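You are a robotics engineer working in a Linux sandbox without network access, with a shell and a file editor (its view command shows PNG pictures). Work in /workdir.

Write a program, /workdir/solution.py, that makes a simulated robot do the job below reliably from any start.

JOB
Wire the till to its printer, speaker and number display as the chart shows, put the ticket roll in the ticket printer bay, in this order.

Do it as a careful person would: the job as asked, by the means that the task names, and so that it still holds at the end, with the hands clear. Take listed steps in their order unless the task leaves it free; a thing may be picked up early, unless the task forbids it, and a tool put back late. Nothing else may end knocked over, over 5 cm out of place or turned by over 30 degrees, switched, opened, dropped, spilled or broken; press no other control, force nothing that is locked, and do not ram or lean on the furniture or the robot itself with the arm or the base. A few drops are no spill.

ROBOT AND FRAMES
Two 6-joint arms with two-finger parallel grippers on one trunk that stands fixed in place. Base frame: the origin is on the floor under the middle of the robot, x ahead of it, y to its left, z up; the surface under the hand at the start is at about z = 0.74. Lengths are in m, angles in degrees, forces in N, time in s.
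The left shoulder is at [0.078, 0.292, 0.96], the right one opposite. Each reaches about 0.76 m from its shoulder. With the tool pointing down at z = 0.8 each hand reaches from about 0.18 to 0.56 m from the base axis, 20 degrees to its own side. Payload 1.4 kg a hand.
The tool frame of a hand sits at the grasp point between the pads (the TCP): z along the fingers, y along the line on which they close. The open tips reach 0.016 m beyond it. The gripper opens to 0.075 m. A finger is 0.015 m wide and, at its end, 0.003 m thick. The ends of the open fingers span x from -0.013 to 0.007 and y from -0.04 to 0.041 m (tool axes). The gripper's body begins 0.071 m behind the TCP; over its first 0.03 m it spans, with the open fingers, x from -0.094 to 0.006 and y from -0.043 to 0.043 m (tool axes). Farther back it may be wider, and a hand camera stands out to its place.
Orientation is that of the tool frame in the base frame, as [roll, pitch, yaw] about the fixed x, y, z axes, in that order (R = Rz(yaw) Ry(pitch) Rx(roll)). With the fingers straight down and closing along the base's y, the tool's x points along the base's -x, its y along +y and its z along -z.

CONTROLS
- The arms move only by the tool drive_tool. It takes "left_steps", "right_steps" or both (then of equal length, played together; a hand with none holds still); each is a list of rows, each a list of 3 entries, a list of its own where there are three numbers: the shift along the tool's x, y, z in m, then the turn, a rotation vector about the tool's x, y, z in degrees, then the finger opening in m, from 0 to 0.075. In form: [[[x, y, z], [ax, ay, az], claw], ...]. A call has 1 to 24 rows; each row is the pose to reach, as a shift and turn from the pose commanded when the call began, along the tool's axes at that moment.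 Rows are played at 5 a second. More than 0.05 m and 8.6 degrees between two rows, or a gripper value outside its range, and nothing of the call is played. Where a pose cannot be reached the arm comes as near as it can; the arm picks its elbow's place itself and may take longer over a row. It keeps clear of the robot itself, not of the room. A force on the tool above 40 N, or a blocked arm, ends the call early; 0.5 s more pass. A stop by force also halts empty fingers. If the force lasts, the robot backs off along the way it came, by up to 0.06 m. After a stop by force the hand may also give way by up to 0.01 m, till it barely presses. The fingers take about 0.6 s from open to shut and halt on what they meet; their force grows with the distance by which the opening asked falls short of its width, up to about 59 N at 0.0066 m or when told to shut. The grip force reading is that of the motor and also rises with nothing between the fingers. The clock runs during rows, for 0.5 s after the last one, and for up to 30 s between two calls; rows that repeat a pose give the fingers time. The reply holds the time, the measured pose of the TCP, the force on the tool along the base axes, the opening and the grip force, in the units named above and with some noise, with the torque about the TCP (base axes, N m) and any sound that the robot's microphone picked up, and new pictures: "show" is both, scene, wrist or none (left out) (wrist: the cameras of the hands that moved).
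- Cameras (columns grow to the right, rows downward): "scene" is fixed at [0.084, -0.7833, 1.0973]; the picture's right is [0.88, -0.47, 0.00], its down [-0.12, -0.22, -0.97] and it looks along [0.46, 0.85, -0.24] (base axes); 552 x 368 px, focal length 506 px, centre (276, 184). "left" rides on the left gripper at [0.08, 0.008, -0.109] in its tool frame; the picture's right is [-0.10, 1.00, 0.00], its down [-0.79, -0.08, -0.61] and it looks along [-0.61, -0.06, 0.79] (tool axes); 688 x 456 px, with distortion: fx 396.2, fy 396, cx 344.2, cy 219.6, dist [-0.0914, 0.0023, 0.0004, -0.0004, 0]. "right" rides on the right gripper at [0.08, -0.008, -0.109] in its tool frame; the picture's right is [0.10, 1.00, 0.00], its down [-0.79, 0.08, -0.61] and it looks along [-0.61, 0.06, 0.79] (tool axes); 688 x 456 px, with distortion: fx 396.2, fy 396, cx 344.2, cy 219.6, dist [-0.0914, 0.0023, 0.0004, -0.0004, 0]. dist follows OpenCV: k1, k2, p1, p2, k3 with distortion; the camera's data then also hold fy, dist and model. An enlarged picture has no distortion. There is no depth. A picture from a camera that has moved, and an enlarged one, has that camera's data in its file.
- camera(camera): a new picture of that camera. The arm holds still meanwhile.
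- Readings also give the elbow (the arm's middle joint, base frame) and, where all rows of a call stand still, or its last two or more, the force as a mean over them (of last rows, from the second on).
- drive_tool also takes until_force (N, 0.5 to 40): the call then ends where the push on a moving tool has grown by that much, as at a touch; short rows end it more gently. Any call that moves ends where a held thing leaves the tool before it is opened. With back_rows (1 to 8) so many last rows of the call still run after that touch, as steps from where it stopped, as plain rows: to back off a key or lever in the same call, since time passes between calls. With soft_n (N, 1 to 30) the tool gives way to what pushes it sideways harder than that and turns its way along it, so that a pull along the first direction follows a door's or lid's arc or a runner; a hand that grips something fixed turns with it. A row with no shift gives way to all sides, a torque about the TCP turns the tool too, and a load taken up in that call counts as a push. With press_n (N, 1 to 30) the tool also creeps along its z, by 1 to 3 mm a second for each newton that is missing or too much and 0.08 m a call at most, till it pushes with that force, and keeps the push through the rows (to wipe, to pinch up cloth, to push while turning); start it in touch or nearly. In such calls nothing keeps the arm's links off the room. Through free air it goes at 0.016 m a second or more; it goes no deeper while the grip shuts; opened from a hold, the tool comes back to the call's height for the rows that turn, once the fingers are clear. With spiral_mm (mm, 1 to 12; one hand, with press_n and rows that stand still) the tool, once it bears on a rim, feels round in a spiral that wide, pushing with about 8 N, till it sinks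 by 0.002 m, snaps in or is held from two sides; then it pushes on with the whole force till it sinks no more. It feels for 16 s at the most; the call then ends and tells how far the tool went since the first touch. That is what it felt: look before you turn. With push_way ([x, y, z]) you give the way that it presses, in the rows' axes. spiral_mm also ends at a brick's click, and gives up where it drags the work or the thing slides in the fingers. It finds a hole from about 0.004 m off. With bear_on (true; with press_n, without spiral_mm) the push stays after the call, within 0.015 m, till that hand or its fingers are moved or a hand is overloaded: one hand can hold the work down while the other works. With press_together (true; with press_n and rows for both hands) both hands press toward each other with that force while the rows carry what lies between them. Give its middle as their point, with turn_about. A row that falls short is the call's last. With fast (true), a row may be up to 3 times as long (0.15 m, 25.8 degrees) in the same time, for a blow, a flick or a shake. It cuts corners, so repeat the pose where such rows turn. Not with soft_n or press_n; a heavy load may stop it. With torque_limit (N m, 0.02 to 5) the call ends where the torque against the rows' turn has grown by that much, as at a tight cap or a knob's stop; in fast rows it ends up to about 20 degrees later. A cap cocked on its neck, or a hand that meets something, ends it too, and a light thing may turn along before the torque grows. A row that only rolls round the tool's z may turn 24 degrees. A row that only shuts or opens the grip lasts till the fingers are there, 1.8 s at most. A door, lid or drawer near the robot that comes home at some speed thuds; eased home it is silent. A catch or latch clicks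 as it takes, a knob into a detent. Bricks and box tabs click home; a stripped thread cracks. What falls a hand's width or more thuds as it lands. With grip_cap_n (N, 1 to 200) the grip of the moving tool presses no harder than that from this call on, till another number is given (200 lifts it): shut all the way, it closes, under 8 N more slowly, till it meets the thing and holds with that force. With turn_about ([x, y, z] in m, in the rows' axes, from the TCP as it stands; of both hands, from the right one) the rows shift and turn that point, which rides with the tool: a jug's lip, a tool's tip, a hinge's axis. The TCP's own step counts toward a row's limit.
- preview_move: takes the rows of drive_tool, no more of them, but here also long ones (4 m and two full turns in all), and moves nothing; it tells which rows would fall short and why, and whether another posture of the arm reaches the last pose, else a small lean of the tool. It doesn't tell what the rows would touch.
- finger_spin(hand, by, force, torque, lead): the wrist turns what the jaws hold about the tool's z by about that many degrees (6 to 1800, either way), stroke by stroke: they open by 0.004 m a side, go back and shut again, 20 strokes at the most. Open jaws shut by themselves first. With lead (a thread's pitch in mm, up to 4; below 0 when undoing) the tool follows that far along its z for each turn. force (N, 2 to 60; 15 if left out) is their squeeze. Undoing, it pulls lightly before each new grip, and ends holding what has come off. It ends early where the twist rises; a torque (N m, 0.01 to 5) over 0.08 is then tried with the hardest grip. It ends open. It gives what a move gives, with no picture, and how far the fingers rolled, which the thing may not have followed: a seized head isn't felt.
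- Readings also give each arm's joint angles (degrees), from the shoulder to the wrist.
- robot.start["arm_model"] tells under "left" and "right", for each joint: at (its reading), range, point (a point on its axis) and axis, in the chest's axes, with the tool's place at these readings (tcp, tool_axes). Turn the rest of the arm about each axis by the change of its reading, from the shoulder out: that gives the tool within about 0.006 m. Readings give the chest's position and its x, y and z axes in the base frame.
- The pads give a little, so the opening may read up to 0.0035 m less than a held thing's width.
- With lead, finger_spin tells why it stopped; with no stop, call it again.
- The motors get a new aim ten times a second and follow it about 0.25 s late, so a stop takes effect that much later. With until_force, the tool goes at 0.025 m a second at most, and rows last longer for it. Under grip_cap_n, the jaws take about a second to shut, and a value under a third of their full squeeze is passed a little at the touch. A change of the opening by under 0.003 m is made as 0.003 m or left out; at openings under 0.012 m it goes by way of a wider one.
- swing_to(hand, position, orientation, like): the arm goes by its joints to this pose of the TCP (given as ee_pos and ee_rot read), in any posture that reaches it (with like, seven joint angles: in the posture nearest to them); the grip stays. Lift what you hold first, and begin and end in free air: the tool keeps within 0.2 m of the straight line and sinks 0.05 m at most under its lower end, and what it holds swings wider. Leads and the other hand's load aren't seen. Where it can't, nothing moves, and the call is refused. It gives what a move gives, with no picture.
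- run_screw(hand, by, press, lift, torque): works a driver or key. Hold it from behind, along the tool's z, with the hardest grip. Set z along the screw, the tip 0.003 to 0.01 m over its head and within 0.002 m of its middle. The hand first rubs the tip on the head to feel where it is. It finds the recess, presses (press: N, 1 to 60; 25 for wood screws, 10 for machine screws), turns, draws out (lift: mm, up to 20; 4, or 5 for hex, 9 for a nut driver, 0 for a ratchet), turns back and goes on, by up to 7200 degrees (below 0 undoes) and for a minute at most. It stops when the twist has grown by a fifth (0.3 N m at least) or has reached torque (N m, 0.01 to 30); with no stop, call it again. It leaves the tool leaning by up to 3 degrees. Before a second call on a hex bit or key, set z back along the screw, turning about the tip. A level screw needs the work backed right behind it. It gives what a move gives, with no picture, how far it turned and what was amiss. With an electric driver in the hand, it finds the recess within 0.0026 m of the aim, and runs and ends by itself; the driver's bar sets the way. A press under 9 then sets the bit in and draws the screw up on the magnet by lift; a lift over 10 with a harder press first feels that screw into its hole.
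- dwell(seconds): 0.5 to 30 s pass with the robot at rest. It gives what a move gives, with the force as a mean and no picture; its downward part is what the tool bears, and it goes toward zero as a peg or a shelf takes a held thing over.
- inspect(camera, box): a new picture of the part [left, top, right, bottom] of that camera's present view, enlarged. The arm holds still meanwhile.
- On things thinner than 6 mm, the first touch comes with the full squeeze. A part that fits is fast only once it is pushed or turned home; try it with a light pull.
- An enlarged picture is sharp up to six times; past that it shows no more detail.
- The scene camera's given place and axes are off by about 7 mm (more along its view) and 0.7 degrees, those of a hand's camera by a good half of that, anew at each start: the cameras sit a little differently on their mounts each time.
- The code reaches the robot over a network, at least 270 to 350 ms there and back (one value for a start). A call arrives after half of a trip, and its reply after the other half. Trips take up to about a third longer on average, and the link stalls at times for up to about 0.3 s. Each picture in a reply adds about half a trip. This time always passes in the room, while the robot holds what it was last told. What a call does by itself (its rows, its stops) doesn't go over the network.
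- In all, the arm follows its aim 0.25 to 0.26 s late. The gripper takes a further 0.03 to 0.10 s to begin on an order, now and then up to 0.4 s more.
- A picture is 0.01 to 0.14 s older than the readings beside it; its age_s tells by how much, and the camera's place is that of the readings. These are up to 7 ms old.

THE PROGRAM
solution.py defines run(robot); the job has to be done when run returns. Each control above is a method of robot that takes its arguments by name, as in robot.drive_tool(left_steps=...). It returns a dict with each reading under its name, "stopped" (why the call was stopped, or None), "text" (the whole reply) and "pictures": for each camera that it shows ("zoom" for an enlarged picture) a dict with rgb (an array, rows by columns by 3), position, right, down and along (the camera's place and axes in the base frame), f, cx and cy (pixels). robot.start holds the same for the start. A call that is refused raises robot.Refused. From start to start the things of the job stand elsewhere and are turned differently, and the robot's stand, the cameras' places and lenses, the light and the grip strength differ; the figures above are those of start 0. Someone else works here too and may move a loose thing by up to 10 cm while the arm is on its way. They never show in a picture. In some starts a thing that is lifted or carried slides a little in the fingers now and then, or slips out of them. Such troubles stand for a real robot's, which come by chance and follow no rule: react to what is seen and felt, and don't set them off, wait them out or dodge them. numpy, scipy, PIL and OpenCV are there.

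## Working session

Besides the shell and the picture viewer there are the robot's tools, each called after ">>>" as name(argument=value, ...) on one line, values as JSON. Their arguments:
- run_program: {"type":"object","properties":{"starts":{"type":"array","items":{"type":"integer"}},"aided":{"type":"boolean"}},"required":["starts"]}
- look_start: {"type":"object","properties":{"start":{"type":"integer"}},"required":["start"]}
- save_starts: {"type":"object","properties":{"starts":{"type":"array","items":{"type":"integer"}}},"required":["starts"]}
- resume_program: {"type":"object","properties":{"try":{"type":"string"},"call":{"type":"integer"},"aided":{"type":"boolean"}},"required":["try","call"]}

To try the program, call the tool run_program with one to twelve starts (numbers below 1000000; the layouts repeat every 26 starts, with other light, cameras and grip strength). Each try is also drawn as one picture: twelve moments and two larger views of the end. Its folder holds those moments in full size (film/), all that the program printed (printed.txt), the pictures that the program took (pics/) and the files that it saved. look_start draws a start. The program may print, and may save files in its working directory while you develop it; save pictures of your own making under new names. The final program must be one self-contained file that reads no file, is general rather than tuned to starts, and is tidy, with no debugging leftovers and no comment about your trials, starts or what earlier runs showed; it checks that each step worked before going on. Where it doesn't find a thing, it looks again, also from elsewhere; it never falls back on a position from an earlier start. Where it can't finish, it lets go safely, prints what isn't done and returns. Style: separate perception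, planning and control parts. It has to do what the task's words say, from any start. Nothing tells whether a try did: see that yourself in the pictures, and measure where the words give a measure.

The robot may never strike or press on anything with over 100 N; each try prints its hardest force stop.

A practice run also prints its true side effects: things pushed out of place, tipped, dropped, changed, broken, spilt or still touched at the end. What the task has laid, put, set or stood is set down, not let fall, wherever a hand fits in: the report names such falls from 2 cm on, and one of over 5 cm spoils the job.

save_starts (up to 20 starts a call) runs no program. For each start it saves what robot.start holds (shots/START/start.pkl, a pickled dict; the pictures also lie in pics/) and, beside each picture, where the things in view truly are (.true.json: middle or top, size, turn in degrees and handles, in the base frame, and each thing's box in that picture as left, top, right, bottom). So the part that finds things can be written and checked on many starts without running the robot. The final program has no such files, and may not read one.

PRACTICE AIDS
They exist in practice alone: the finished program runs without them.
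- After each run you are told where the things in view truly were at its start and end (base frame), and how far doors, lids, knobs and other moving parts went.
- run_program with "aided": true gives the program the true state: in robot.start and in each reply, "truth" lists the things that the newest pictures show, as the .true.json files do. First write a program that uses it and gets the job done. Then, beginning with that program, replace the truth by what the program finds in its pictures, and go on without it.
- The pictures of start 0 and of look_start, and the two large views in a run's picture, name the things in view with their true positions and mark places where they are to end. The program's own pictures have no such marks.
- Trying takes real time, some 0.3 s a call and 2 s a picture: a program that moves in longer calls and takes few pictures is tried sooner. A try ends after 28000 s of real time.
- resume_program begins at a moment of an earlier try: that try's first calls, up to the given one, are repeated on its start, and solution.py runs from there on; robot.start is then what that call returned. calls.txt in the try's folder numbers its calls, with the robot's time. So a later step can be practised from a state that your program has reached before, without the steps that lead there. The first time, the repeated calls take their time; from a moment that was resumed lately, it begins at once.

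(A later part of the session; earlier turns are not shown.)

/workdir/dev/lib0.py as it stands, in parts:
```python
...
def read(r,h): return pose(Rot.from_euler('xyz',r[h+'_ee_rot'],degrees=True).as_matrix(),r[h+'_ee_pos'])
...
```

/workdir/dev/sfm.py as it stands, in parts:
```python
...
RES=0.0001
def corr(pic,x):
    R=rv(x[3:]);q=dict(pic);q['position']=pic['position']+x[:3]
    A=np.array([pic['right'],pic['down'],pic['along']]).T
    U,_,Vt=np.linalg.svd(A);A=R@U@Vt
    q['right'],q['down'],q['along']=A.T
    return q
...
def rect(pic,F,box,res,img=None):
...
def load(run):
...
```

View /workdir/dev/m0.png

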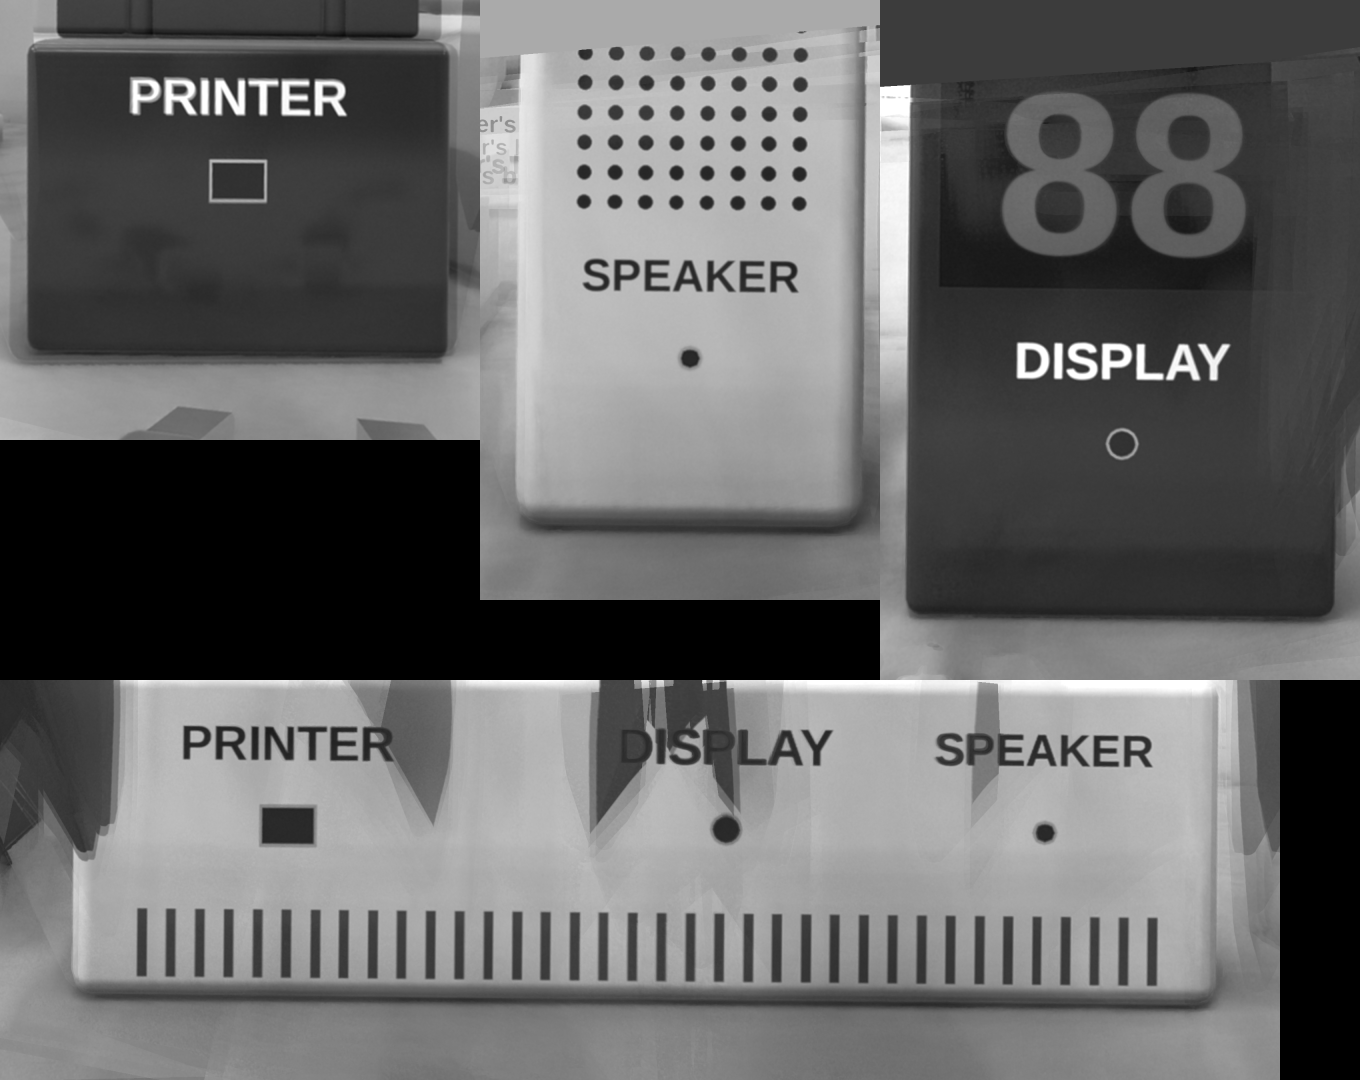

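```bash
cd /workdir; cat > dev/glyph.py <<'E'
import pickle,sys,cv2,numpy as np
sys.path.insert(0,'dev')
from sfm import *
D=pickle.load(open('dev/sfm.pkl','rb'));V=load('runs/005_start0')
out=[];G={}
for n,iv,word,box,sign in [('printer',0,'PRINTER',(-.035,.035,.054,.074),1),('speaker',20,'SPEAKER',(-.03,.035,.053,.07),-1),('display',15,'DISPLAY',(-.032,.034,.052,.07),1),('display',15,'88',(-.033,.036,.082,.132),1)]:
    if word=='88':
        e=D['EXT'][n];I=D['T'][n][int((e[3]-box[3])/RES):int((e[3]-box[2])/RES),int((box[0]-e[0])/RES):int((box[1]-e[0])/RES)];I=cv2.resize(I,None,fx=2,fy=2,interpolation=cv2.INTER_CUBIC)
    else: I=rect(corr(V[iv]['pics'][1],D['V'][iv]['x']),D['FA'][n],box,RES/2)[0]*sign
    lo,hi=np.percentile(I,[30,92]);print(lo,hi)
    B=(I>(lo+hi)/2+(0.1*(hi-lo) if word=='88' else 0)).astype(np.uint8)
    cs,h=cv2.findContours(B,cv2.RETR_CCOMP,cv2.CHAIN_APPROX_NONE)
    L=sorted([(c[:,0,0].min(),i) for i,c in enumerate(cs) if h[0][i][3]<0 and cv2.contourArea(c)>2000])
    print(word,len(L))
    pts=np.vstack([cs[i][:,0] for _,i in L])
    # deskew
    best=min((np.ptp(pts[:,1]-a*pts[:,0]),a) for a in np.linspace(-.03,.03,121));a=best[1]
    print('skew',a,'u',box[0]+pts[:,0].min()*RES/2,box[0]+pts[:,0].max()*RES/2,'h',best[0]*RES/2)
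    vis=cv2.cvtColor(cv2.normalize(I,None,0,255,cv2.NORM_MINMAX).astype(np.uint8),cv2.COLOR_GRAY2BGR)
    yy=pts[:,1]-a*pts[:,0];y1=yy.max();H=np.ptp(yy);x0=pts[:,0].min()
    res=[]
    for _,i in L:
        g=[]
        for j,c in enumerate(cs):
            if (j==i or h[0][j][3]==i) and cv2.contourArea(c)>300:
                p=cv2.approxPolyDP(c,H*0.018,True);cv2.polylines(vis,[p],True,(0,0,255))
                p=p[:,0].astype(float);g.append(np.round(np.c_[(p[:,0]-x0)/H*100,(y1-p[:,1]+a*p[:,0])/H*100]).astype(int))
        print(g[0][:,0].min(),g[0][:,0].max(),[(x-[g[0][:,0].min(),0]).ravel().tolist() for x in g])
    out.append(vis if word!='88' else cv2.resize(vis,None,fx=.3,fy=.3))
W=max(i.shape[1] for i in out)
cv2.imwrite('dev/m0.png',cv2.resize(np.vstack([np.pad(i,((0,0),(0,W-i.shape[1]),(0,0))) for i in out]),None,fx=.7,fy=.7))
E
python3 dev/glyph.py
```

```text
57.151912689208984 96.12159301757818
PRINTER 10
skew 0.0 u -0.027000000000000003 0.026799999999999997 h 0.019950000000000002
0 13 [[0, 100, 1, 86, 11, 85, 13, 100]]
42 54 [[0, 100, 0, 86, 10, 85, 12, 100]]
62 83 [[0, 100, 10, 85, 21, 85, 14, 100]]
86 98 [[0, 100, 1, 85, 11, 84, 12, 100]]
96 170 [[0, 30, 0, 0, 6, 0, 7, 26, 68, 25, 69, 0, 74, 0, 73, 31, 3, 32]]
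104 115 [[0, 100, 0, 85, 10, 84, 11, 100]]
121 143 [[0, 100, 9, 85, 21, 85, 22, 100]]
158 171 [[0, 100, 1, 85, 12, 85, 13, 100]]
186 224 [[0, 100, 2, 84, 38, 85, 37, 93, 13, 93, 12, 100]]
228 269 [[0, 100, 1, 83, 11, 84, 12, 99, 20, 99, 30, 83, 41, 84, 33, 100]]
-230.73124084472656 -203.4571899414062
SPEAKER 8
skew 0.0 u -0.024499999999999997 0.029800000000000007 h 0.0034000000000000002
0 206 [[206, 100, 144, 100, 150, 91, 149, 75, 141, 68, 126, 63, 76, 65, 63, 72, 54, 87, 47, 91, 6, 85, 0, 78, 0, 71, 13, 47, 29, 31, 50, 21, 57, 21, 76, 13, 135, 13, 174, 26, 193, 43, 206, 71]]
231 382 [[0, 22, 3, 19, 20, 19, 38, 15, 51, 16, 56, 21, 57, 90, 60, 94, 131, 94, 151, 100, 0, 100]]
453 651 [[3, 100, 3, 62, 0, 44, 1, 22, 7, 15, 31, 13, 54, 16, 66, 13, 97, 13, 118, 16, 132, 12, 191, 15, 197, 21, 198, 53, 194, 57, 172, 62, 118, 59, 101, 63, 78, 63, 66, 60, 59, 65, 62, 76, 62, 100]]
663 891 [[0, 21, 2, 13, 11, 10, 27, 13, 53, 13, 59, 22, 69, 57, 80, 65, 119, 66, 138, 62, 150, 63, 156, 60, 168, 29, 168, 22, 172, 15, 181, 9, 224, 12, 228, 18, 209, 81, 200, 100, 30, 100, 9, 53]]
913 981 [[0, 100, 0, 13, 5, 9, 12, 7, 52, 10, 58, 13, 61, 46, 59, 91, 68, 100]]
1003 1135 [[0, 100, 66, 12, 90, 6, 132, 7, 132, 22, 103, 54, 90, 76, 69, 100]]
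1151 1353 [[0, 100, 0, 18, 3, 10, 11, 4, 67, 7, 74, 3, 128, 7, 145, 1, 198, 6, 202, 12, 199, 49, 195, 54, 130, 54, 124, 57, 99, 57, 64, 53, 61, 56, 62, 100]]
1372 1597 [[3, 100, 6, 56, 4, 49, 0, 44, 3, 9, 9, 1, 52, 3, 68, 0, 65, 21, 68, 34, 65, 84, 68, 87, 79, 84, 110, 85, 115, 82, 147, 28, 154, 21, 156, 13, 166, 4, 179, 0, 193, 0, 221, 4, 225, 9, 224, 19, 206, 40, 190, 69, 184, 74, 179, 87, 171, 94, 175, 100]]
50.50417900085449 207.58003112792974
DISPLAY 7
skew 0.0 u -0.0258 0.02525 h 0.0051
1 158 [[0, 15, 9, 9, 84, 9, 116, 19, 129, 28, 145, 47, 156, 75, 157, 100, 118, 100, 116, 77, 105, 57, 87, 44, 44, 41, 40, 45, 39, 100, 1, 100]]
183 223 [[1, 100, 0, 12, 6, 8, 34, 7, 39, 13, 40, 100]]
243 395 [[0, 49, 1, 41, 15, 22, 35, 9, 66, 3, 95, 4, 121, 10, 141, 24, 151, 43, 152, 66, 143, 87, 128, 100, 23, 100, 49, 86, 85, 78, 103, 72, 112, 64, 113, 48, 105, 40, 97, 37, 74, 35, 49, 41, 36, 56, 31, 59, 6, 55]]
418 559 [[0, 10, 7, 5, 34, 6, 38, 10, 39, 61, 108, 67, 132, 83, 141, 100, 95, 100, 82, 95, 47, 95, 40, 100, 0, 100]]
586 719 [[2, 100, 0, 11, 3, 6, 7, 4, 125, 3, 131, 7, 133, 25, 126, 34, 43, 35, 39, 39, 39, 100]]
732 897 [[0, 12, 0, 5, 4, 2, 32, 2, 37, 7, 47, 37, 52, 43, 111, 44, 117, 39, 127, 9, 132, 3, 161, 1, 165, 7, 133, 100, 98, 100, 105, 82, 105, 77, 101, 75, 64, 75, 62, 84, 68, 100, 34, 100]]
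930 1001 [[0, 100, 16, 72, 14, 6, 19, 1, 46, 0, 52, 7, 52, 69, 71, 100]]
0.7331673502922058 1.7239909076690674
88 2
skew 0.0 u -0.0293 0.0314 h 0.0362
0 78 [[7, 100, 3, 85, 5, 74, 12, 66, 21, 60, 9, 54, 2, 44, 0, 29, 5, 16, 16, 6, 29, 2, 47, 1, 64, 6, 74, 15, 78, 29, 78, 41, 73, 50, 57, 60, 69, 66, 75, 76, 76, 88, 72, 100], [33, 51, 45, 51, 55, 44, 56, 27, 49, 18, 33, 16, 24, 24, 23, 42], [32, 97, 44, 98, 53, 92, 53, 76, 48, 69, 35, 68, 27, 74, 25, 87]]
90 168 [[7, 100, 2, 86, 4, 76, 9, 66, 21, 59, 8, 52, 1, 42, 0, 29, 4, 16, 13, 6, 26, 1, 45, 0, 63, 5, 73, 14, 78, 28, 77, 40, 73, 49, 56, 59, 67, 65, 73, 73, 76, 84, 72, 99], [32, 51, 45, 50, 55, 42, 55, 25, 47, 16, 33, 15, 23, 22, 22, 41, 26, 48], [34, 97, 45, 97, 52, 90, 53, 76, 46, 67, 33, 67, 26, 73, 25, 89]]
```

View /workdir/dev/m0.png

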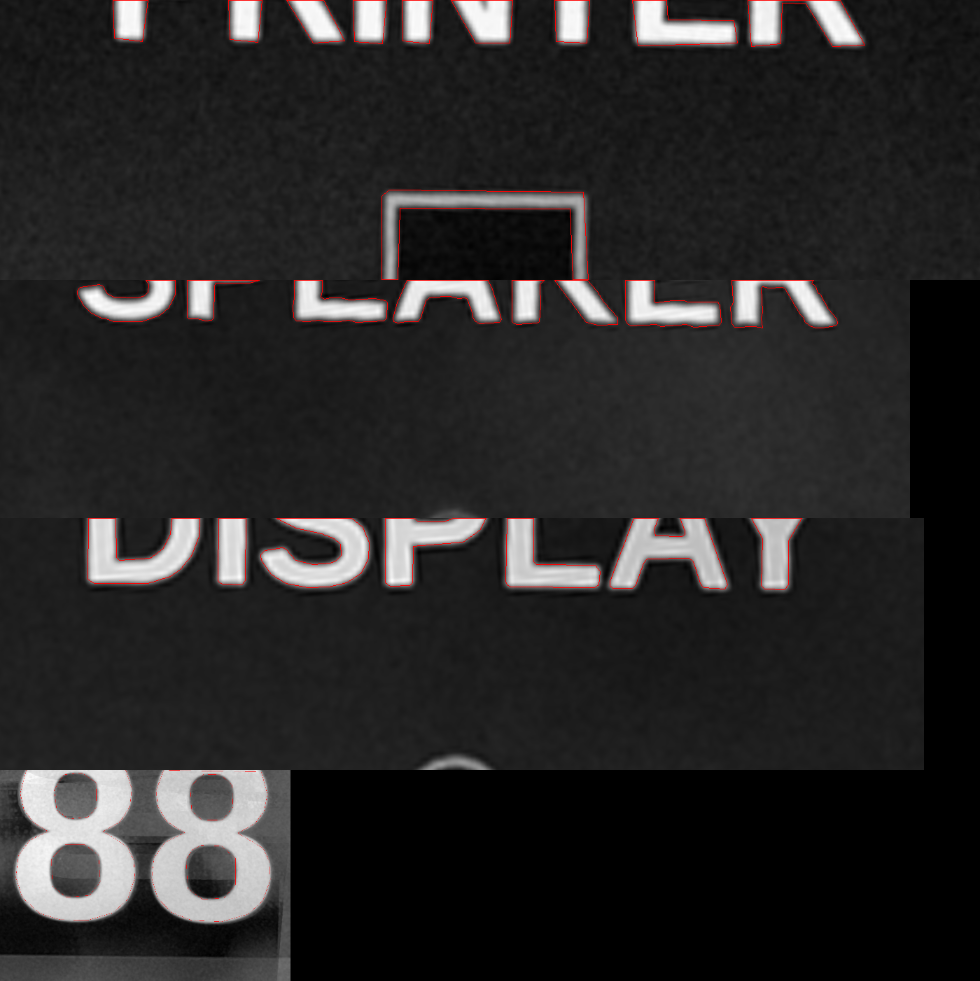

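```bash
cd /workdir; sed -i "s/(-.035,.035,.054,.074)/(-.032,.032,.068,.084)/; s/(-.03,.035,.053,.07)/(-.03,.035,.064,.080)/; s/(-.032,.034,.052,.07)/(-.032,.034,.062,.078)/; s/(-.033,.036,.082,.132)/(-.033,.036,.091,.142)/; s/\[30,92\]/[25,90]/" dev/glyph.py; python3 dev/glyph.py
```

```text
54.39411163330078 253.34338684082033
PRINTER 7
skew 0.0085 u -0.0267 0.026500000000000003 h 0.00882365
0 81 [[69, 93, 45, 100, 2, 98, 0, 5, 2, 1, 20, 2, 23, 35, 56, 37, 66, 40, 76, 50, 80, 62, 81, 76, 75, 88], [23, 81, 42, 83, 53, 80, 59, 70, 58, 60, 50, 53, 24, 53, 22, 56]]
93 180 [[3, 98, 0, 65, 2, 2, 19, 1, 22, 3, 23, 36, 41, 38, 49, 31, 66, 2, 87, 1, 87, 9, 67, 39, 68, 43, 80, 50, 86, 62, 86, 78, 80, 88, 73, 95, 59, 99], [22, 79, 25, 83, 58, 81, 64, 74, 64, 64, 59, 57, 51, 54, 24, 55]]
194 216 [[8, 100, 3, 99, 1, 94, 0, 4, 5, 0, 17, 0, 22, 5, 22, 97]]
234 318 [[2, 98, 0, 79, 1, 2, 13, 0, 19, 4, 20, 66, 57, 4, 62, 0, 82, 2, 84, 96, 80, 99, 65, 97, 63, 33, 27, 97, 22, 100]]
327 412 [[4, 99, 1, 97, 0, 91, 3, 84, 26, 83, 32, 79, 31, 4, 35, 0, 49, 1, 53, 4, 53, 81, 57, 83, 82, 83, 85, 86, 85, 96, 81, 99]]
421 501 [[2, 99, 0, 96, 1, 2, 78, 2, 80, 14, 77, 17, 35, 17, 22, 19, 22, 39, 24, 42, 71, 43, 73, 48, 70, 58, 24, 58, 21, 63, 23, 82, 74, 83, 78, 87, 77, 98]]
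514 602 [[2, 98, 0, 78, 1, 2, 20, 1, 22, 5, 23, 37, 42, 38, 67, 2, 88, 2, 88, 7, 67, 39, 68, 43, 79, 51, 85, 60, 86, 75, 80, 89, 69, 96, 58, 99], [23, 81, 25, 83, 55, 82, 64, 74, 64, 64, 59, 58, 53, 55, 25, 55, 22, 58]]
-234.32245254516602 -58.92617568969726
SPEAKER 7
skew 0.0085 u -0.02425 0.029450000000000004 h 0.008010624999999999
1 82 [[18, 97, 5, 83, 3, 70, 7, 58, 26, 47, 55, 39, 62, 32, 62, 25, 58, 19, 49, 16, 28, 17, 15, 27, 0, 25, 0, 19, 9, 8, 28, 1, 49, 0, 67, 5, 76, 13, 80, 22, 81, 35, 78, 43, 65, 54, 28, 64, 23, 69, 21, 77, 29, 84, 43, 86, 53, 83, 62, 75, 78, 79, 76, 86, 65, 96, 55, 99, 33, 100]]
98 176 [[66, 93, 46, 98, 1, 96, 0, 4, 17, 3, 19, 32, 21, 35, 54, 36, 66, 42, 72, 48, 77, 59, 78, 74, 75, 84], [19, 80, 23, 83, 46, 83, 52, 80, 59, 72, 57, 58, 47, 51, 21, 51]]
193 269 [[2, 97, 0, 4, 58, 1, 76, 3, 76, 16, 22, 17, 19, 20, 19, 39, 22, 43, 69, 43, 70, 46, 70, 57, 67, 59, 22, 58, 19, 63, 20, 80, 25, 83, 74, 83, 75, 96]]
282 371 [[34, 97, 6, 25, 0, 2, 17, 3, 23, 19, 28, 24, 51, 25, 64, 22, 73, 2, 89, 2, 89, 7, 58, 95, 56, 97], [44, 78, 49, 76, 59, 44, 54, 39, 35, 40, 31, 44]]
388 474 [[1, 97, 0, 2, 18, 4, 19, 34, 22, 39, 32, 44, 65, 4, 86, 2, 46, 56, 83, 96, 63, 97, 26, 59, 21, 57, 20, 95, 16, 97]]
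490 567 [[1, 97, 0, 3, 75, 2, 77, 13, 75, 16, 22, 16, 18, 21, 18, 38, 21, 42, 67, 42, 71, 46, 71, 56, 67, 59, 22, 58, 19, 61, 20, 80, 22, 82, 72, 82, 75, 84, 75, 96, 72, 97]]
584 670 [[2, 96, 0, 3, 19, 2, 20, 33, 26, 37, 45, 34, 68, 1, 86, 2, 84, 7, 65, 37, 78, 49, 84, 62, 84, 77, 78, 87, 68, 94, 54, 97], [21, 79, 24, 82, 56, 81, 64, 74, 65, 62, 55, 53, 24, 52, 20, 55]]
47.17286491394043 233.3738265991212
DISPLAY 7
skew 0.005500000000000005 u -0.025750000000000002 0.027300000000000005 h 0.009210175000000001
1 86 [[3, 98, 0, 94, 1, 3, 42, 2, 60, 6, 68, 11, 79, 23, 85, 41, 84, 69, 78, 81, 67, 91, 51, 98], [23, 82, 48, 80, 62, 66, 65, 56, 63, 37, 58, 30, 47, 21, 24, 19, 21, 22, 21, 78]]
101 123 [[6, 99, 2, 96, 0, 5, 5, 2, 18, 2, 21, 6, 22, 95, 19, 99]]
135 218 [[24, 98, 15, 94, 7, 86, 4, 67, 7, 58, 20, 48, 56, 38, 62, 33, 62, 26, 54, 19, 35, 17, 26, 21, 19, 29, 14, 30, 1, 27, 0, 21, 8, 9, 22, 2, 47, 0, 69, 5, 77, 11, 82, 19, 83, 36, 80, 43, 69, 53, 32, 64, 25, 70, 24, 74, 29, 81, 45, 83, 66, 72, 79, 76, 79, 82, 72, 93, 63, 97, 53, 100]]
232 311 [[68, 91, 47, 98, 9, 98, 0, 96, 0, 2, 19, 3, 19, 31, 22, 33, 60, 36, 74, 47, 79, 61, 79, 74, 75, 84], [21, 79, 42, 81, 52, 78, 58, 70, 56, 58, 46, 51, 23, 51, 20, 54]]
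325 397 [[2, 96, 0, 3, 4, 1, 70, 2, 72, 14, 69, 18, 26, 17, 21, 19, 21, 95, 19, 97]]
406 495 [[35, 96, 4, 21, 0, 2, 17, 1, 28, 24, 60, 24, 64, 22, 72, 1, 89, 1, 58, 94], [45, 77, 48, 75, 58, 44, 55, 40, 33, 42]]
492 576 [[0, 98, 1, 92, 31, 41, 31, 3, 34, 0, 48, 0, 51, 3, 52, 41, 83, 91, 84, 96, 80, 98, 64, 97, 44, 61, 41, 59, 20, 96]]
0.7906506061553955 1.7136946201324463
88 2
skew 0.008 u -0.0293 0.0314 h 0.0407116
0 70 [[28, 100, 12, 94, 4, 83, 3, 74, 6, 63, 19, 52, 10, 48, 3, 40, 0, 23, 5, 12, 15, 4, 28, 0, 46, 1, 62, 9, 69, 21, 70, 32, 67, 42, 61, 48, 51, 52, 65, 63, 68, 78, 64, 89, 56, 96, 44, 100], [29, 45, 41, 45, 49, 39, 49, 23, 43, 15, 29, 14, 22, 20, 21, 36], [32, 87, 43, 85, 48, 77, 46, 64, 38, 59, 28, 61, 23, 70, 25, 83]]
80 149 [[24, 99, 11, 93, 3, 82, 4, 64, 19, 52, 9, 47, 3, 41, 0, 33, 0, 21, 5, 11, 16, 3, 30, 0, 47, 1, 61, 8, 68, 20, 69, 32, 66, 41, 61, 47, 50, 52, 64, 63, 67, 80, 63, 89, 53, 97, 43, 99], [27, 44, 39, 45, 48, 38, 49, 23, 42, 14, 29, 13, 20, 20, 19, 36], [27, 85, 39, 86, 46, 82, 47, 68, 43, 61, 32, 59, 24, 63, 21, 76]]
```

View /workdir/dev/m0.png

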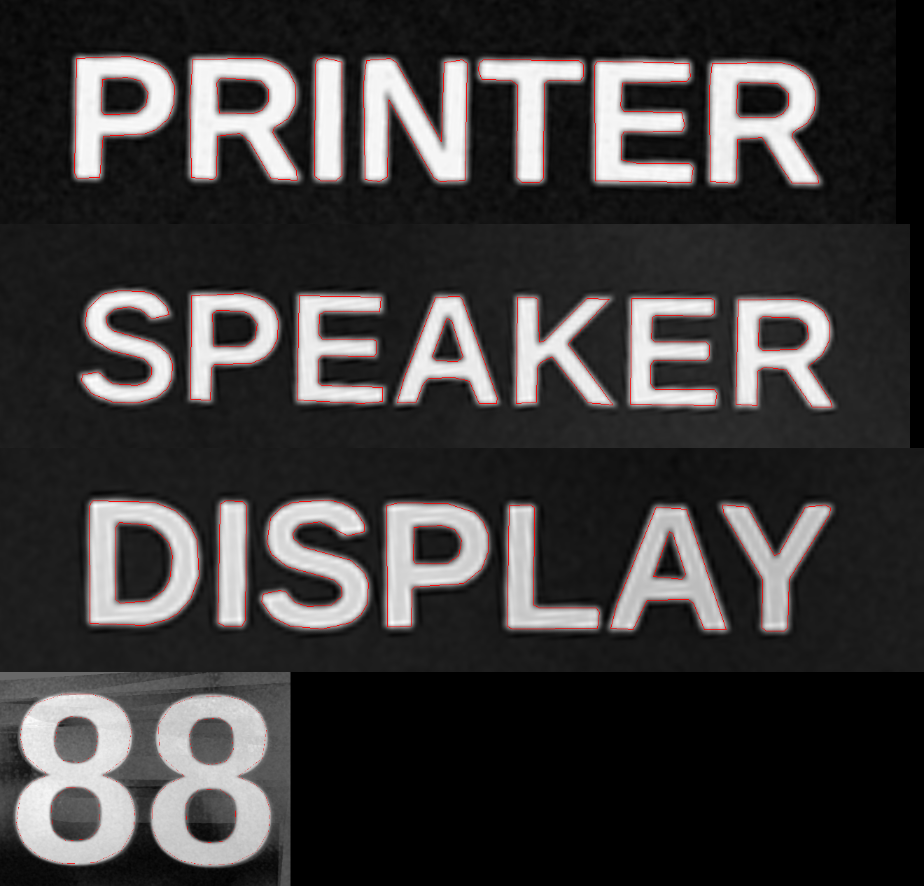

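```bash
cd /workdir; mkdir -p src; cat > src/10_base.py <<'E'
"""Wires a till to its printer, speaker and number display, then loads the ticket roll.

Parts: models of the things, geometry and kinematics, perception, planning, control, the job.
Lengths are in metres and angles in radians unless a name or comment says otherwise.
"""
import itertools
from dataclasses import dataclass, field
from functools import lru_cache

import cv2
import numpy as np
from scipy import ndimage
from scipy.optimize import least_squares
from scipy.spatial.transform import Rotation

MM = 0.001
DEG = np.pi / 180
TABLE_Z = 0.74
UP = np.array([0.0, 0.0, 1.0])
HANDS = ("left", "right")


# ======================================================================================
# Geometry and kinematics
# ======================================================================================

def turn(vector):
    """Rotation matrix of a rotation vector."""
    return cv2.Rodrigues(np.asarray(vector, float))[0]


def turn_vector(matrix):
    return Rotation.from_matrix(matrix).as_rotvec()


def frame(axes=None, origin=(0, 0, 0)):
    pose = np.eye(4)
    if axes is not None:
        pose[:3, :3] = axes
    pose[:3, 3] = origin
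    return pose


def inverse(pose):
    return frame(pose[:3, :3].T, -pose[:3, :3].T @ pose[:3, 3])


def carry(pose, points):
    """Points given in a frame, expressed in that frame's parent."""
    return np.asarray(points, float) @ pose[:3, :3].T + pose[:3, 3]


def nudged(pose, step):
    """The pose shifted by step[:3] and turned by step[3:], both in its own axes."""
    return pose @ frame(turn(step[3:]), step[:3])


def shifted(pose, shift):
    return frame(pose[:3, :3], pose[:3, 3] + shift)


def gap(start, end):
    """The step that nudges start onto end."""
    between = inverse(start) @ end
    return np.r_[between[:3, 3], turn_vector(between[:3, :3])]


def level_frame(x, y, heading, z=TABLE_Z):
    return frame(turn(UP * heading), (x, y, z))


def heading_of(pose):
    return np.arctan2(pose[1, 0], pose[0, 0])


def wrapped(angle):
    return (angle + np.pi) % (2 * np.pi) - np.pi


def unit(vector):
    return vector / np.linalg.norm(vector, axis=-1, keepdims=True)


def tool_axes(heading, tilt):
    """Fingers down and closing across the heading, then tilted so that they point along it."""
    return turn(UP * heading) @ turn([0, -tilt, 0]) @ np.diag([-1.0, 1.0, -1.0])


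def jacobian(function, x, step=1e-6):
    """Value and numerical derivative of a vector function."""
    value = function(x)
    return value, np.stack([(function(x + e) - value) / step for e in np.eye(len(x)) * step], axis=1)


class Kinematics:
    """The six moving joints of one arm, in the base frame."""

    def __init__(self, start, hand):
        model = start["arm_model"][hand]
        self.moving = [i for i, (low, high) in enumerate(model["range"]) if high > low]
        chest = np.array(start["chest position"])
        self.home = np.radians(model["at"])[self.moving]
        self.limits = np.radians(model["range"])[self.moving]
        self.points = np.array(model["point"])[self.moving] + chest
        self.axes = unit(np.array(model["axis"])[self.moving])
        axes = Rotation.from_matrix(np.array(model["tool_axes"]).T).as_matrix()
        self.tool = frame(axes, np.array(model["tcp"]) + chest)

    def chain(self, joints):
        """Tool pose, and each joint's point and axis."""
        pose, points, axes = np.eye(4), [], []
        for point, axis, angle in zip(self.points, self.axes, joints - self.home):
            points.append(carry(pose, point))
            axes.append(pose[:3, :3] @ axis)
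            rotation = turn(axis * angle)
            pose = pose @ frame(rotation, point - rotation @ point)
        return pose @ self.tool, np.array(points), np.array(axes)

    def motion(self, joints):
        """Tool pose, and the tool's step (in its own axes) for each radian of each joint."""
        pose, points, axes = self.chain(joints)
        rotation = pose[:3, :3]
        return pose, np.hstack([np.cross(axes, pose[:3, 3] - points) @ rotation, axes @ rotation]).T

    def solve(self, goal, joints=None):
        """Joint angles that reach the pose, or None."""
        joints = self.home.copy() if joints is None else joints.copy()
        weight = np.array([1, 1, 1, 0.2, 0.2, 0.2])
        for _ in range(40):
            pose, motion = self.motion(joints)
            error, motion = gap(pose, goal) * weight, motion * weight[:, None]
            if np.linalg.norm(error) < 0.2 * MM:
                return joints
            step = np.linalg.solve(motion.T @ motion + 1e-4 * np.eye(6), motion.T @ error)
            joints = np.clip(joints + step / max(1, np.abs(step).max() / 0.4), *self.limits.T)
        return None

    def room(self, joints):
        """Angle left to the nearest joint stop."""
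        return min((joints - self.limits[:, 0]).min(), (self.limits[:, 1] - joints).min())
E
cat > src/20_models.py <<'E'


# ======================================================================================
# Models of the things
# ======================================================================================

# Bold capitals of the printed labels, 100 units high: advance, then outline and holes as x y pairs.
GLYPHS = {
    "A": (105, "4 0 40 100 65 100 101 0 80 0 72 26 33 26 25 0", "38 41 66 41 52 85"),
    "D": (105, "10 0 10 100 47 100 69 97 85 87 96 70 99 50 96 31 86 14 71 4 52 0",
          "31 16 50 16 65 20 75 33 78 50 75 67 65 79 47 84 31 84"),
    "E": (97, "10 0 10 100 88 100 88 84 31 84 31 59 84 59 84 43 31 43 31 16 91 16 91 0"),
    "I": (40.4, "10 0 10 100 31 100 31 0"),
    "K": (105, "10 0 10 100 31 100 31 55 76 100 100 100 58 58 104 0 79 0 43 46 31 36 31 0"),
    "L": (88.8, "10 0 10 100 31 100 31 16 84 16 84 0"),
    "N": (105, "10 0 10 100 34 100 77 24 77 100 95 100 95 0 71 0 28 76 28 0"),
    "P": (97, "10 0 10 100 55 100 72 97 84 89 91 77 92 66 88 53 79 42 68 37 55 35 31 35 31 0",
          "31 51 53 51 65 55 71 67 66 79 52 84 31 84"),
    "R": (105, "10 0 10 100 60 100 76 98 88 92 96 81 97 70 95 58 87 48 75 42 102 0 78 0 55 38 31 38 31 0",
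          "31 54 58 54 71 58 76 69 71 80 58 84 31 84"),
    "S": (97, "4 26 24 29 29 20 38 15 49 14 64 17 71 27 67 36 55 41 30 47 16 55 9 64 8 75 12 88 24 98 48 101 "
              "70 98 82 90 89 75 68 73 62 83 48 87 33 84 28 74 33 66 47 61 71 55 85 46 91 30 87 13 74 2 48 -1 "
              "25 1 11 11"),
    "T": (88.8, "34 0 34 84 2 84 2 100 87 100 87 84 55 84 55 0"),
    "Y": (83.6, "25 0 25 41 -11 100 11 100 35 58 60 100 82 100 46 41 46 0"),
    "8": (80.8, "40 101 24 99 12 91 7 76 11 61 24 52 10 45 4 28 8 12 21 2 40 -2 60 2 73 12 77 28 71 45 57 52 "
                "70 61 74 76 69 91 57 99",
          "40 45 51 41 56 29 52 17 40 13 29 17 25 29 30 41", "40 87 50 83 53 73 50 63 40 59 31 63 28 73 31 83"),
}


def box_outline(u, v, width, height):
    return np.array([(-1, -1), (-1, 1), (1, 1), (1, -1)]) * (width / 2, height / 2) + (u, v)


def disc_outline(u, v, diameter, corners=32):
    angles = np.arange(corners) * 2 * np.pi / corners
    return np.c_[np.cos(angles), np.sin(angles)] * diameter / 2 + (u, v)


def lettering(word, u, v, width, height):
    """The outlines of each letter of a word whose middle is at (u, v)."""
    letters, pen = [], 0
    for letter in word:
        advance, *outlines = GLYPHS[letter]
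        letters.append([np.array(o.split(), float).reshape(-1, 2) + (pen, 0) for o in outlines])
        pen += advance
    left, right = letters[0][0][:, 0].min(), letters[-1][0][:, 0].max()
    scale = (width / (right - left), height / 100)
    return [[(o - ((left + right) / 2, 50)) * scale + (u, v) for o in letter] for letter in letters]


@dataclass(eq=False)
class Face:
    """What is printed on the side of a device that carries its sockets.

    Places are in mm: u to the right of the face's middle, v above the table. The device's frame
    stands at u = v = 0, with x pointing into the device.
    """
    paint: float
    ink: float
    shapes: list = field(default_factory=list)
    marks: list = field(default_factory=list)
    landmarks: list = field(default_factory=list)
    sockets: dict = field(default_factory=dict)

    def add(self, outlines, shade, margin=None):
        """Prints a shape; with a margin, it also becomes a mark to measure by."""
        self.shapes.append((outlines, shade))
        if margin is not None:
            corners = np.vstack(outlines)
            self.marks.append((*(corners.min(0) - margin), *(corners.max(0) + margin)))

    def add_socket(self, name, u, v, label_v, label_width, label_height):
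        size = SOCKET_SIZES[name]
        outline = box_outline if len(size) == 2 else disc_outline
        self.add([outline(u, v, *np.add(size, 2 * SOCKET_RIM))], 150, margin=0.8)
        self.add([outline(u, v, *size)], 30)
        for letter in lettering(name.upper(), u, label_v, label_width, label_height):
            self.add(letter, self.ink, margin=1.4)
        self.sockets[name] = (u, v)
        self.landmarks.append((u - label_width / 2 - 3, v - 8, u + label_width / 2 + 3, label_v + 7))


SOCKET_SIZES = {"printer": (12.6, 9.2), "speaker": (4.4,), "display": (6.4,)}
SOCKET_RIM = 0.8


def make_faces():
    till, printer, speaker, display = Face(180, 35), Face(50, 240), Face(160, 35), Face(48, 230)
    till.add_socket("printer", -90, 42, 62.8, 53.5, 8.6)
    till.add_socket("display", 20, 42, 62.8, 53.5, 8.9)
    till.add_socket("speaker", 100, 42, 62.8, 54.5, 7.9)
    for group in np.split(np.linspace(-126.7, 126.7, 36), 12):
        till.add([box_outline(u, 13.5, 2.4, 17) for u in group], 50, margin=2.2)
    printer.add_socket("printer", 0, 42, 62.8, 53.5, 8.6)
    speaker.add_socket("speaker", 0, 42, 62.8, 54.0, 7.9)
    for columns in np.split(np.linspace(-26.9, 26.9, 8), 4):
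        for rows in np.split(81 + 7.5 * np.arange(6), 3):
            speaker.add([disc_outline(u, v, 3.7) for u in columns for v in rows], 35, margin=1.8)
    display.add_socket("display", 0, 42, 62.8, 53.5, 8.9)
    display.add([box_outline(0, 110, 88, 58)], 22)
    for digit in lettering("88", 0, 109, 61, 39.5):
        display.add(digit, 100, margin=1.5)
    return {"till": till, "printer": printer, "speaker": speaker, "display": display}


FACES = make_faces()
DEVICES = tuple(FACES)


def face_points(uv):
    """Places on a face, in mm, as points in the device's frame."""
    uv = np.asarray(uv, float) * MM
    return np.stack([np.zeros(uv.shape[:-1]), -uv[..., 0], uv[..., 1]], axis=-1)
E
cat > src/30_camera.py <<'E'


# ======================================================================================
# Perception: pictures, and the printed marks on the devices
# ======================================================================================

class Picture:
    """One picture, with the camera's pose as read and as best known (x right, y down, z ahead)."""

    def __init__(self, data):
        axes = Rotation.from_matrix(np.c_[data["right"], data["down"], data["along"]]).as_matrix()
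        self.read_pose = self.pose = frame(axes, data["position"])
        self.focal = np.array([data["f"], data.get("fy", data["f"])])
        self.centre = np.array([data["cx"], data["cy"]]) - PIXEL_SHIFT
        self.lens = np.array(data.get("dist", np.zeros(5)), float)
        self.rgb = np.asarray(data["rgb"], np.float32)
        self.size = np.array(self.rgb.shape[1::-1])
        self.grey = self.rgb[..., :2].min(axis=2)

    def distorted(self, flat):
        k1, k2, p1, p2, k3 = self.lens[:5]
        x, y = flat[..., 0], flat[..., 1]
        r2 = np.minimum(x * x + y * y, 2.5)
        radial = 1 + r2 * (k1 + r2 * (k2 + r2 * k3))
        return np.stack([x * radial + 2 * p1 * x * y + p2 * (r2 + 2 * x * x),
                         y * radial + 2 * p2 * x * y + p1 * (r2 + 2 * y * y)], axis=-1)

    def pixels(self, points, pose=None):
        local = carry(inverse(self.pose if pose is None else pose), points)
        return self.distorted(local[..., :2] / np.maximum(local[..., 2:], 1e-3)) * self.focal + self.centre

    def rays(self, pixels):
        seen = (np.asarray(pixels, float) - self.centre) / self.focal
        flat = seen.copy()
        for _ in range(8):
            flat += seen - self.distorted(flat)
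        return unit(np.concatenate([flat, np.ones_like(flat[..., :1])], axis=-1)) @ self.pose[:3, :3].T

    def on_level(self, pixels, z):
        """Where the pixels' rays meet the level plane at height z."""
        rays, eye = self.rays(pixels), self.pose[:3, 3]
        return eye + rays * (z - eye[2]) / np.minimum(rays[..., 2:], -1e-3)

    def holds(self, pixels, margin=1):
        return np.all((pixels >= margin) & (pixels <= self.size - 1 - margin), axis=-1)

    def sample(self, image, pixels, interpolation=cv2.INTER_LINEAR):
        return cv2.remap(image, pixels.astype(np.float32), None, interpolation, borderMode=cv2.BORDER_REPLICATE)


PIXEL_SHIFT = 0.5
PRINT_STEP = 0.1


@lru_cache(maxsize=None)
def printed(device, area):
    """An area (left, bottom, right, top; mm) of a device's face, drawn from its model."""
    left, bottom, right, top = area
    step = PRINT_STEP / 2
    image = np.full((round((top - bottom) / step), round((right - left) / step)), FACES[device].paint, np.uint8)
    for outlines, shade in FACES[device].shapes:
        corners = [np.round((((o - (left, top)) * (1, -1)) / step - 0.5) * 16).astype(np.int32) for o in outlines]
        cv2.fillPoly(image, corners, shade, shift=4)
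    return cv2.resize(image, None, fx=0.5, fy=0.5, interpolation=cv2.INTER_AREA).astype(np.float32)


def peak(scores):
    """Sub-pixel place (column, row) and height of the highest score, or None at the border."""
    row, column = np.unravel_index(scores.argmax(), scores.shape)
    if not (0 < row < scores.shape[0] - 1 and 0 < column < scores.shape[1] - 1):
        return None
    lines = scores[row, column - 1:column + 2], scores[row - 1:row + 2, column]
    fine = [0.5 * (a - c) / min(a - 2 * b + c, -1e-9) for a, b, c in lines]
    return np.add((column, row), fine), scores[row, column]


def match_area(picture, device, pose, area, reach, least_scale=1.0):
    """Seeks an area of a face within reach (mm) of where it is expected.

    Gives its middle in the device's frame, the pixel that shows it and the correlation, or None.
    """
    middle, size = np.add(area[:2], area[2:]) / 2, np.subtract(area[2:], area[:2])
    probe = carry(pose, face_points(middle + np.array([(0, 0), (1, 0), (0, 1)])))
    sight = unit(probe[0] - picture.pose[:3, 3])
    pixels = picture.pixels(probe)
    scale = np.linalg.norm(pixels[1:] - pixels[0], axis=1)
    if (sight @ pose[:3, 0] < 0.25 or sight @ picture.pose[:3, 2] < 0.6 or scale.min() < least_scale
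            or not picture.holds(pixels[0], margin=-reach * scale.min())):
        return None
    count = np.maximum(np.round(size * np.minimum(scale * (1.0 if reach > 4 else 2.0), 8)), 4).astype(int)
    step = size / count
    pad = np.ceil(reach / step).astype(int) + 1
    grid = np.stack(np.meshgrid(*[np.arange(n + 2 * p) - (n - 1) / 2 - p for n, p in zip(count, pad)]), axis=-1)
    where = picture.pixels(carry(pose, face_points(middle + grid * step * (1, -1))))
    is_digit = device == "display" and area[1] > 80
    seen = picture.sample(picture.rgb[..., 0].copy() if is_digit else picture.grey, where, cv2.INTER_CUBIC)
    blur = 0.6 / scale / PRINT_STEP
    model = cv2.GaussianBlur(printed(device, area), (0, 0), blur[0], sigmaY=blur[1])
    model = cv2.resize(model, tuple(count.tolist()), interpolation=cv2.INTER_AREA)
    found = peak(cv2.matchTemplate(seen, model, cv2.TM_CCOEFF_NORMED))
    if found is None:
        return None
    place = middle + (found[0] - pad) * step * (1, -1)
    if not picture.holds(picture.pixels(carry(pose, face_points(box_outline(*place, *size * 0.9)))), 0).all():
        return None
    return face_points(middle), picture.pixels(carry(pose, face_points(place))), found[1]
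E
cat > dev/ba.py <<'E'
import sys,pickle,time
exec(''.join(open(f'src/{n}.py').read() for n in('10_base','20_models','30_camera')))
def tool(r,h): return frame(Rotation.from_euler('xyz',r[h+'_ee_rot'],degrees=True).as_matrix(),r[h+'_ee_pos'])
def load(run):
    log=pickle.load(open(run+'/log.pkl','rb'));V=[]
    K={h:Kinematics(log[0],h) for h in HANDS}
    for r in log[1:]:
        for k,p in r['pictures'].items():
            if k=='scene':continue
            if k!='zoom':V.append(dict(arm=k,pics=[],q=np.radians(r[k+'_joint angles'])[K[k].moving],T=tool(r,k),x=np.zeros(6),run=run,K=K[k]))
            V[-1]['pics'].append(Picture(p))
    return V
def setpose(v):
    C=nudged(v['T'],v['x'])@inverse(v['T'])
    for p in v['pics']: p.pose=C@p.read_pose
def res(v,x,FA,OFF):
    C=nudged(v['T'],x)@inverse(v['T']);out=[]
    for p,o in zip(v['pics'],v['obs']):
        if not o: continue
        P=np.array([carry(FA[d],pt+OFF.get((d,a),0)) for d,a,pt,px,sc in o])
        out.append((p.pixels(P,C@p.read_pose)-np.array([k[3] for k in o]))/(.3 if p.focal[0]>500 else .15))
    return np.vstack(out) if out else np.zeros((0,2))
def observe(v,FA,coarse,reach,thr):
    setpose(v);v['obs']=[]
    for ip,p in enumerate(v['pics']):
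        o=[]
        if not(coarse and ip):
          for d,f in FACES.items():
            for a in (f.landmarks if coarse else f.marks):
                m=match_area(p,d,FA[d],a,reach,0.5 if coarse else 1.2)
                if m and m[2]>thr:o.append((d,a,*m))
        v['obs'].append(o)
def solve(v,FA,OFF,soft=1):
    if not any(v['obs']):return
    v['x']=least_squares(lambda x:np.r_[res(v,x,FA,OFF).ravel()/soft,x/[.01,.01,.01,.07,.07,.07]],v['x'],loss='cauchy',f_scale=2,x_scale=[.001]*3+[.005]*3,max_nfev=25).x
if __name__=='__main__':
    V=load('runs/005_start0')+load('runs/005_start26')
    P=dict(till=[.5266,.057,5*DEG],printer=[.534,.31,0],speaker=[.534,-.179,0],display=[.534,-.314,0])
    FA={d:level_frame(*P[d]) for d in P};t=time.time()
    for v in V:
        v['x'][4]=3*DEG
        observe(v,FA,True,25,.55);solve(v,FA,{},20)
        observe(v,FA,False,3.2,.75);solve(v,FA,{},4)
        observe(v,FA,False,2,.8);solve(v,FA,{},2)
        r=res(v,v['x'],FA,{})
        if len(r):print([len(o) for o in v['obs']],np.round(np.median(abs(r)),1),np.round(v['x'][:3]/MM),np.round(v['x'][3:]/DEG,1),end=' | ')
    print(time.time()-t)
    pickle.dump([v['x'] for v in V],open('dev/x0.pkl','wb'))
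E
OMP_NUM_THREADS=1 python3 dev/ba.py
```

```text
[20, 8] 0.9 [ 5. -0. 10.] [ 0.8  1.4 -1.3] | [8, 8] 0.3 [ 5. -5.  5.] [ 0.9  1.5 -2.8] | [9, 8] 0.8 [3. 5. 2.] [1.5 3.9 0.4] | [19, 8] 1.5 [ 3. -2.  8.] [ 0.6  1.6 -1.6] | [19, 8] 1.2 [ 4. -1.  8.] [ 0.5  1.5 -1.7] | [36, 14] 1.3 [6. 7. 9.] [-0.3  0.1  0.6] | [13, 14] 0.7 [7. 7. 7.] [0.7 0.6 0.2] | [25, 14] 1.3 [ 0.  9. 12.] [-0.3 -1.1  0.7] | [33, 15] 0.7 [2. 8. 8.] [-0.7  0.7 -0.1] | [31, 12] 1.2 [3. 9. 9.] [-0.6  0.1  0. ] | [39, 16] 1.5 [ 5. 10. 10.] [-0.6  0.   1.1] | [23, 17] 1.2 [ 8. 10.  8.] [-0.2  0.9  0.5] | [26, 16] 2.0 [-3.  9. 14.] [-1.8  0.1  0.8] | [38, 19] 1.0 [ 1. 10.  9.] [-1.1  0.5  0.2] | [21, 12] 1.5 [ 2. 12. 10.] [-1.   0.   0.5] | [17, 9] 1.1 [10. -4.  3.] [0.8 3.3 0.3] | [20, 9] 1.1 [ 8. -6.  1.] [ 2.1  2.  -1. ] | [8, 8] 2.5 [13.  3.  4.] [1.8 0.7 2.3] | [18, 10] 0.9 [ 9. -4.  3.] [1.1 1.5 0.5] | [11, 8] 0.6 [ 9. -4.  1.] [1.5 2.8 0.7] | [46, 16] 0.6 [ 8. -9.  1.] [ 2.1  2.9 -0.8] | [31, 21] 0.6 [  4. -11.   2.] [ 2.8  1.  -1.6] | [27, 16] 0.4 [11. -6.  2.] [1.3 2.9 0.7] | [44, 18] 0.8 [  6. -10.   1.] [ 2.4  2.  -0. ] | [32, 12] 0.8 [ 6. -9.  0.] [ 2.2  3.2 -0.3] | [47, 14] 1.8 [  7. -12.   3.] [ 3.   1.4 -1.4] | [19, 15] 0.9 [  4. -12.   6.] [ 2.5 -2.5 -0.9] | [30, 16] 0.7 [ 10. -11.   1.] [ 2.   3.5 -0.1] | [41, 15] 1.2 [  4. -13.   3.] [ 3.4  1.  -0.2] | [36, 12] 2.1 [  4. -13.   2.] [ 3.2  1.8 -0.5] | [0, 8] 0.1 [2. 0. 6.] [ 1.3  0.6 -0.8] | [0, 8] 0.1 [2. 6. 6.] [ 0.7  1.6 -1. ] | [0, 8] 0.1 [ 5. -2.  7.] [ 1.6  0.8 -1.1] | [7, 0] 0.3 [5. 3. 5.] [ 0.8  1.  -0.8] | [20, 8] 1.0 [ 8.  1. 10.] [ 0.1  1.7 -0.8] | [8, 8] 0.2 [ 8. -4.  6.] [ 0.3  1.8 -2.3] | [12, 8] 0.6 [7. 3. 9.] [-1.   0.9 -0.6] | [19, 8] 1.3 [6. 0. 8.] [-0.1  1.8 -1.3] | [18, 8] 0.8 [7. 0. 7.] [-0.5  1.9 -1.5] | [38, 14] 1.5 [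 9. 10.  9.] [-1.   0.5  1. ] | [14, 14] 0.8 [10.  9.  7.] [-0.1  0.7  0.4] | [24, 13] 1.4 [ 3. 11. 13.] [-1.  -1.   1.1] | [37, 15] 0.8 [ 5. 10.  8.] [-1.3  0.8  0.4] | [27, 12] 1.2 [ 5. 11.  9.] [-1.1  0.7  0.5] | [39, 16] 1.4 [ 8. 12. 11.] [-1.4  0.3  1.6] | [23, 16] 1.2 [11. 12.  8.] [-0.9  1.2  0.9] | [29, 15] 2.5 [ 0. 10. 14.] [-2.3  0.2  1.3] | [37, 19] 1.0 [ 4. 12.  9.] [-1.8  0.8  0.6] | [22, 13] 1.0 [ 5. 13. 11.] [-1.6 -0.1  1. ] | [18, 10] 0.8 [ 5.  5. 15.] [0.7 2.8 0. ] | [20, 8] 0.6 [ 3.  2. 14.] [ 1.8  1.7 -1.3] | [10, 8] 0.9 [ 1.  6. 16.] [-2.1  3.7  0.5] | [19, 11] 0.8 [ 3.  5. 15.] [ 0.7  1.5 -0. ] | [11, 8] 0.7 [ 3.  6. 14.] [0.9 2.8 0.1] | [46, 16] 0.5 [ 3.  0. 14.] [ 1.6  2.7 -1.3] | [31, 16] 0.5 [-2. -2. 15.] [ 2.3  0.9 -2.1] | [25, 12] 0.5 [ 4.  2. 15.] [0.9 2.7 0.3] | [49, 16] 1.0 [ 0. -1. 14.] [ 1.9  1.5 -0.5] | [17, 12] 0.5 [ 1. -1. 15.] [ 1.6  1.8 -1.2] | [44, 14] 2.0 [ 1. -3. 16.] [ 2.6  1.4 -1.8] | [20, 15] 1.7 [-3. -3. 18.] [ 2.  -2.3 -1.5] | [23, 15] 1.2 [ 4. -2. 14.] [ 1.6  3.3 -0.4] | [48, 15] 1.9 [-2. -4. 15.] [ 2.9  0.7 -0.8] | [18, 12] 2.2 [ 3. -2. 18.] [ 3.5 -3.   0.2] | [0, 8] 0.1 [5. 2. 7.] [ 0.6  0.9 -0.4] | [0, 8] 0.1 [6. 6. 6.] [-0.   1.9 -0.4] | [0, 8] 0.1 [ 7. -0.  7.] [ 1.   1.1 -0.8] | [8, 8] 0.2 [9. 4. 7.] [ 0.7  1.9 -0.7] | 20.539323806762695
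```

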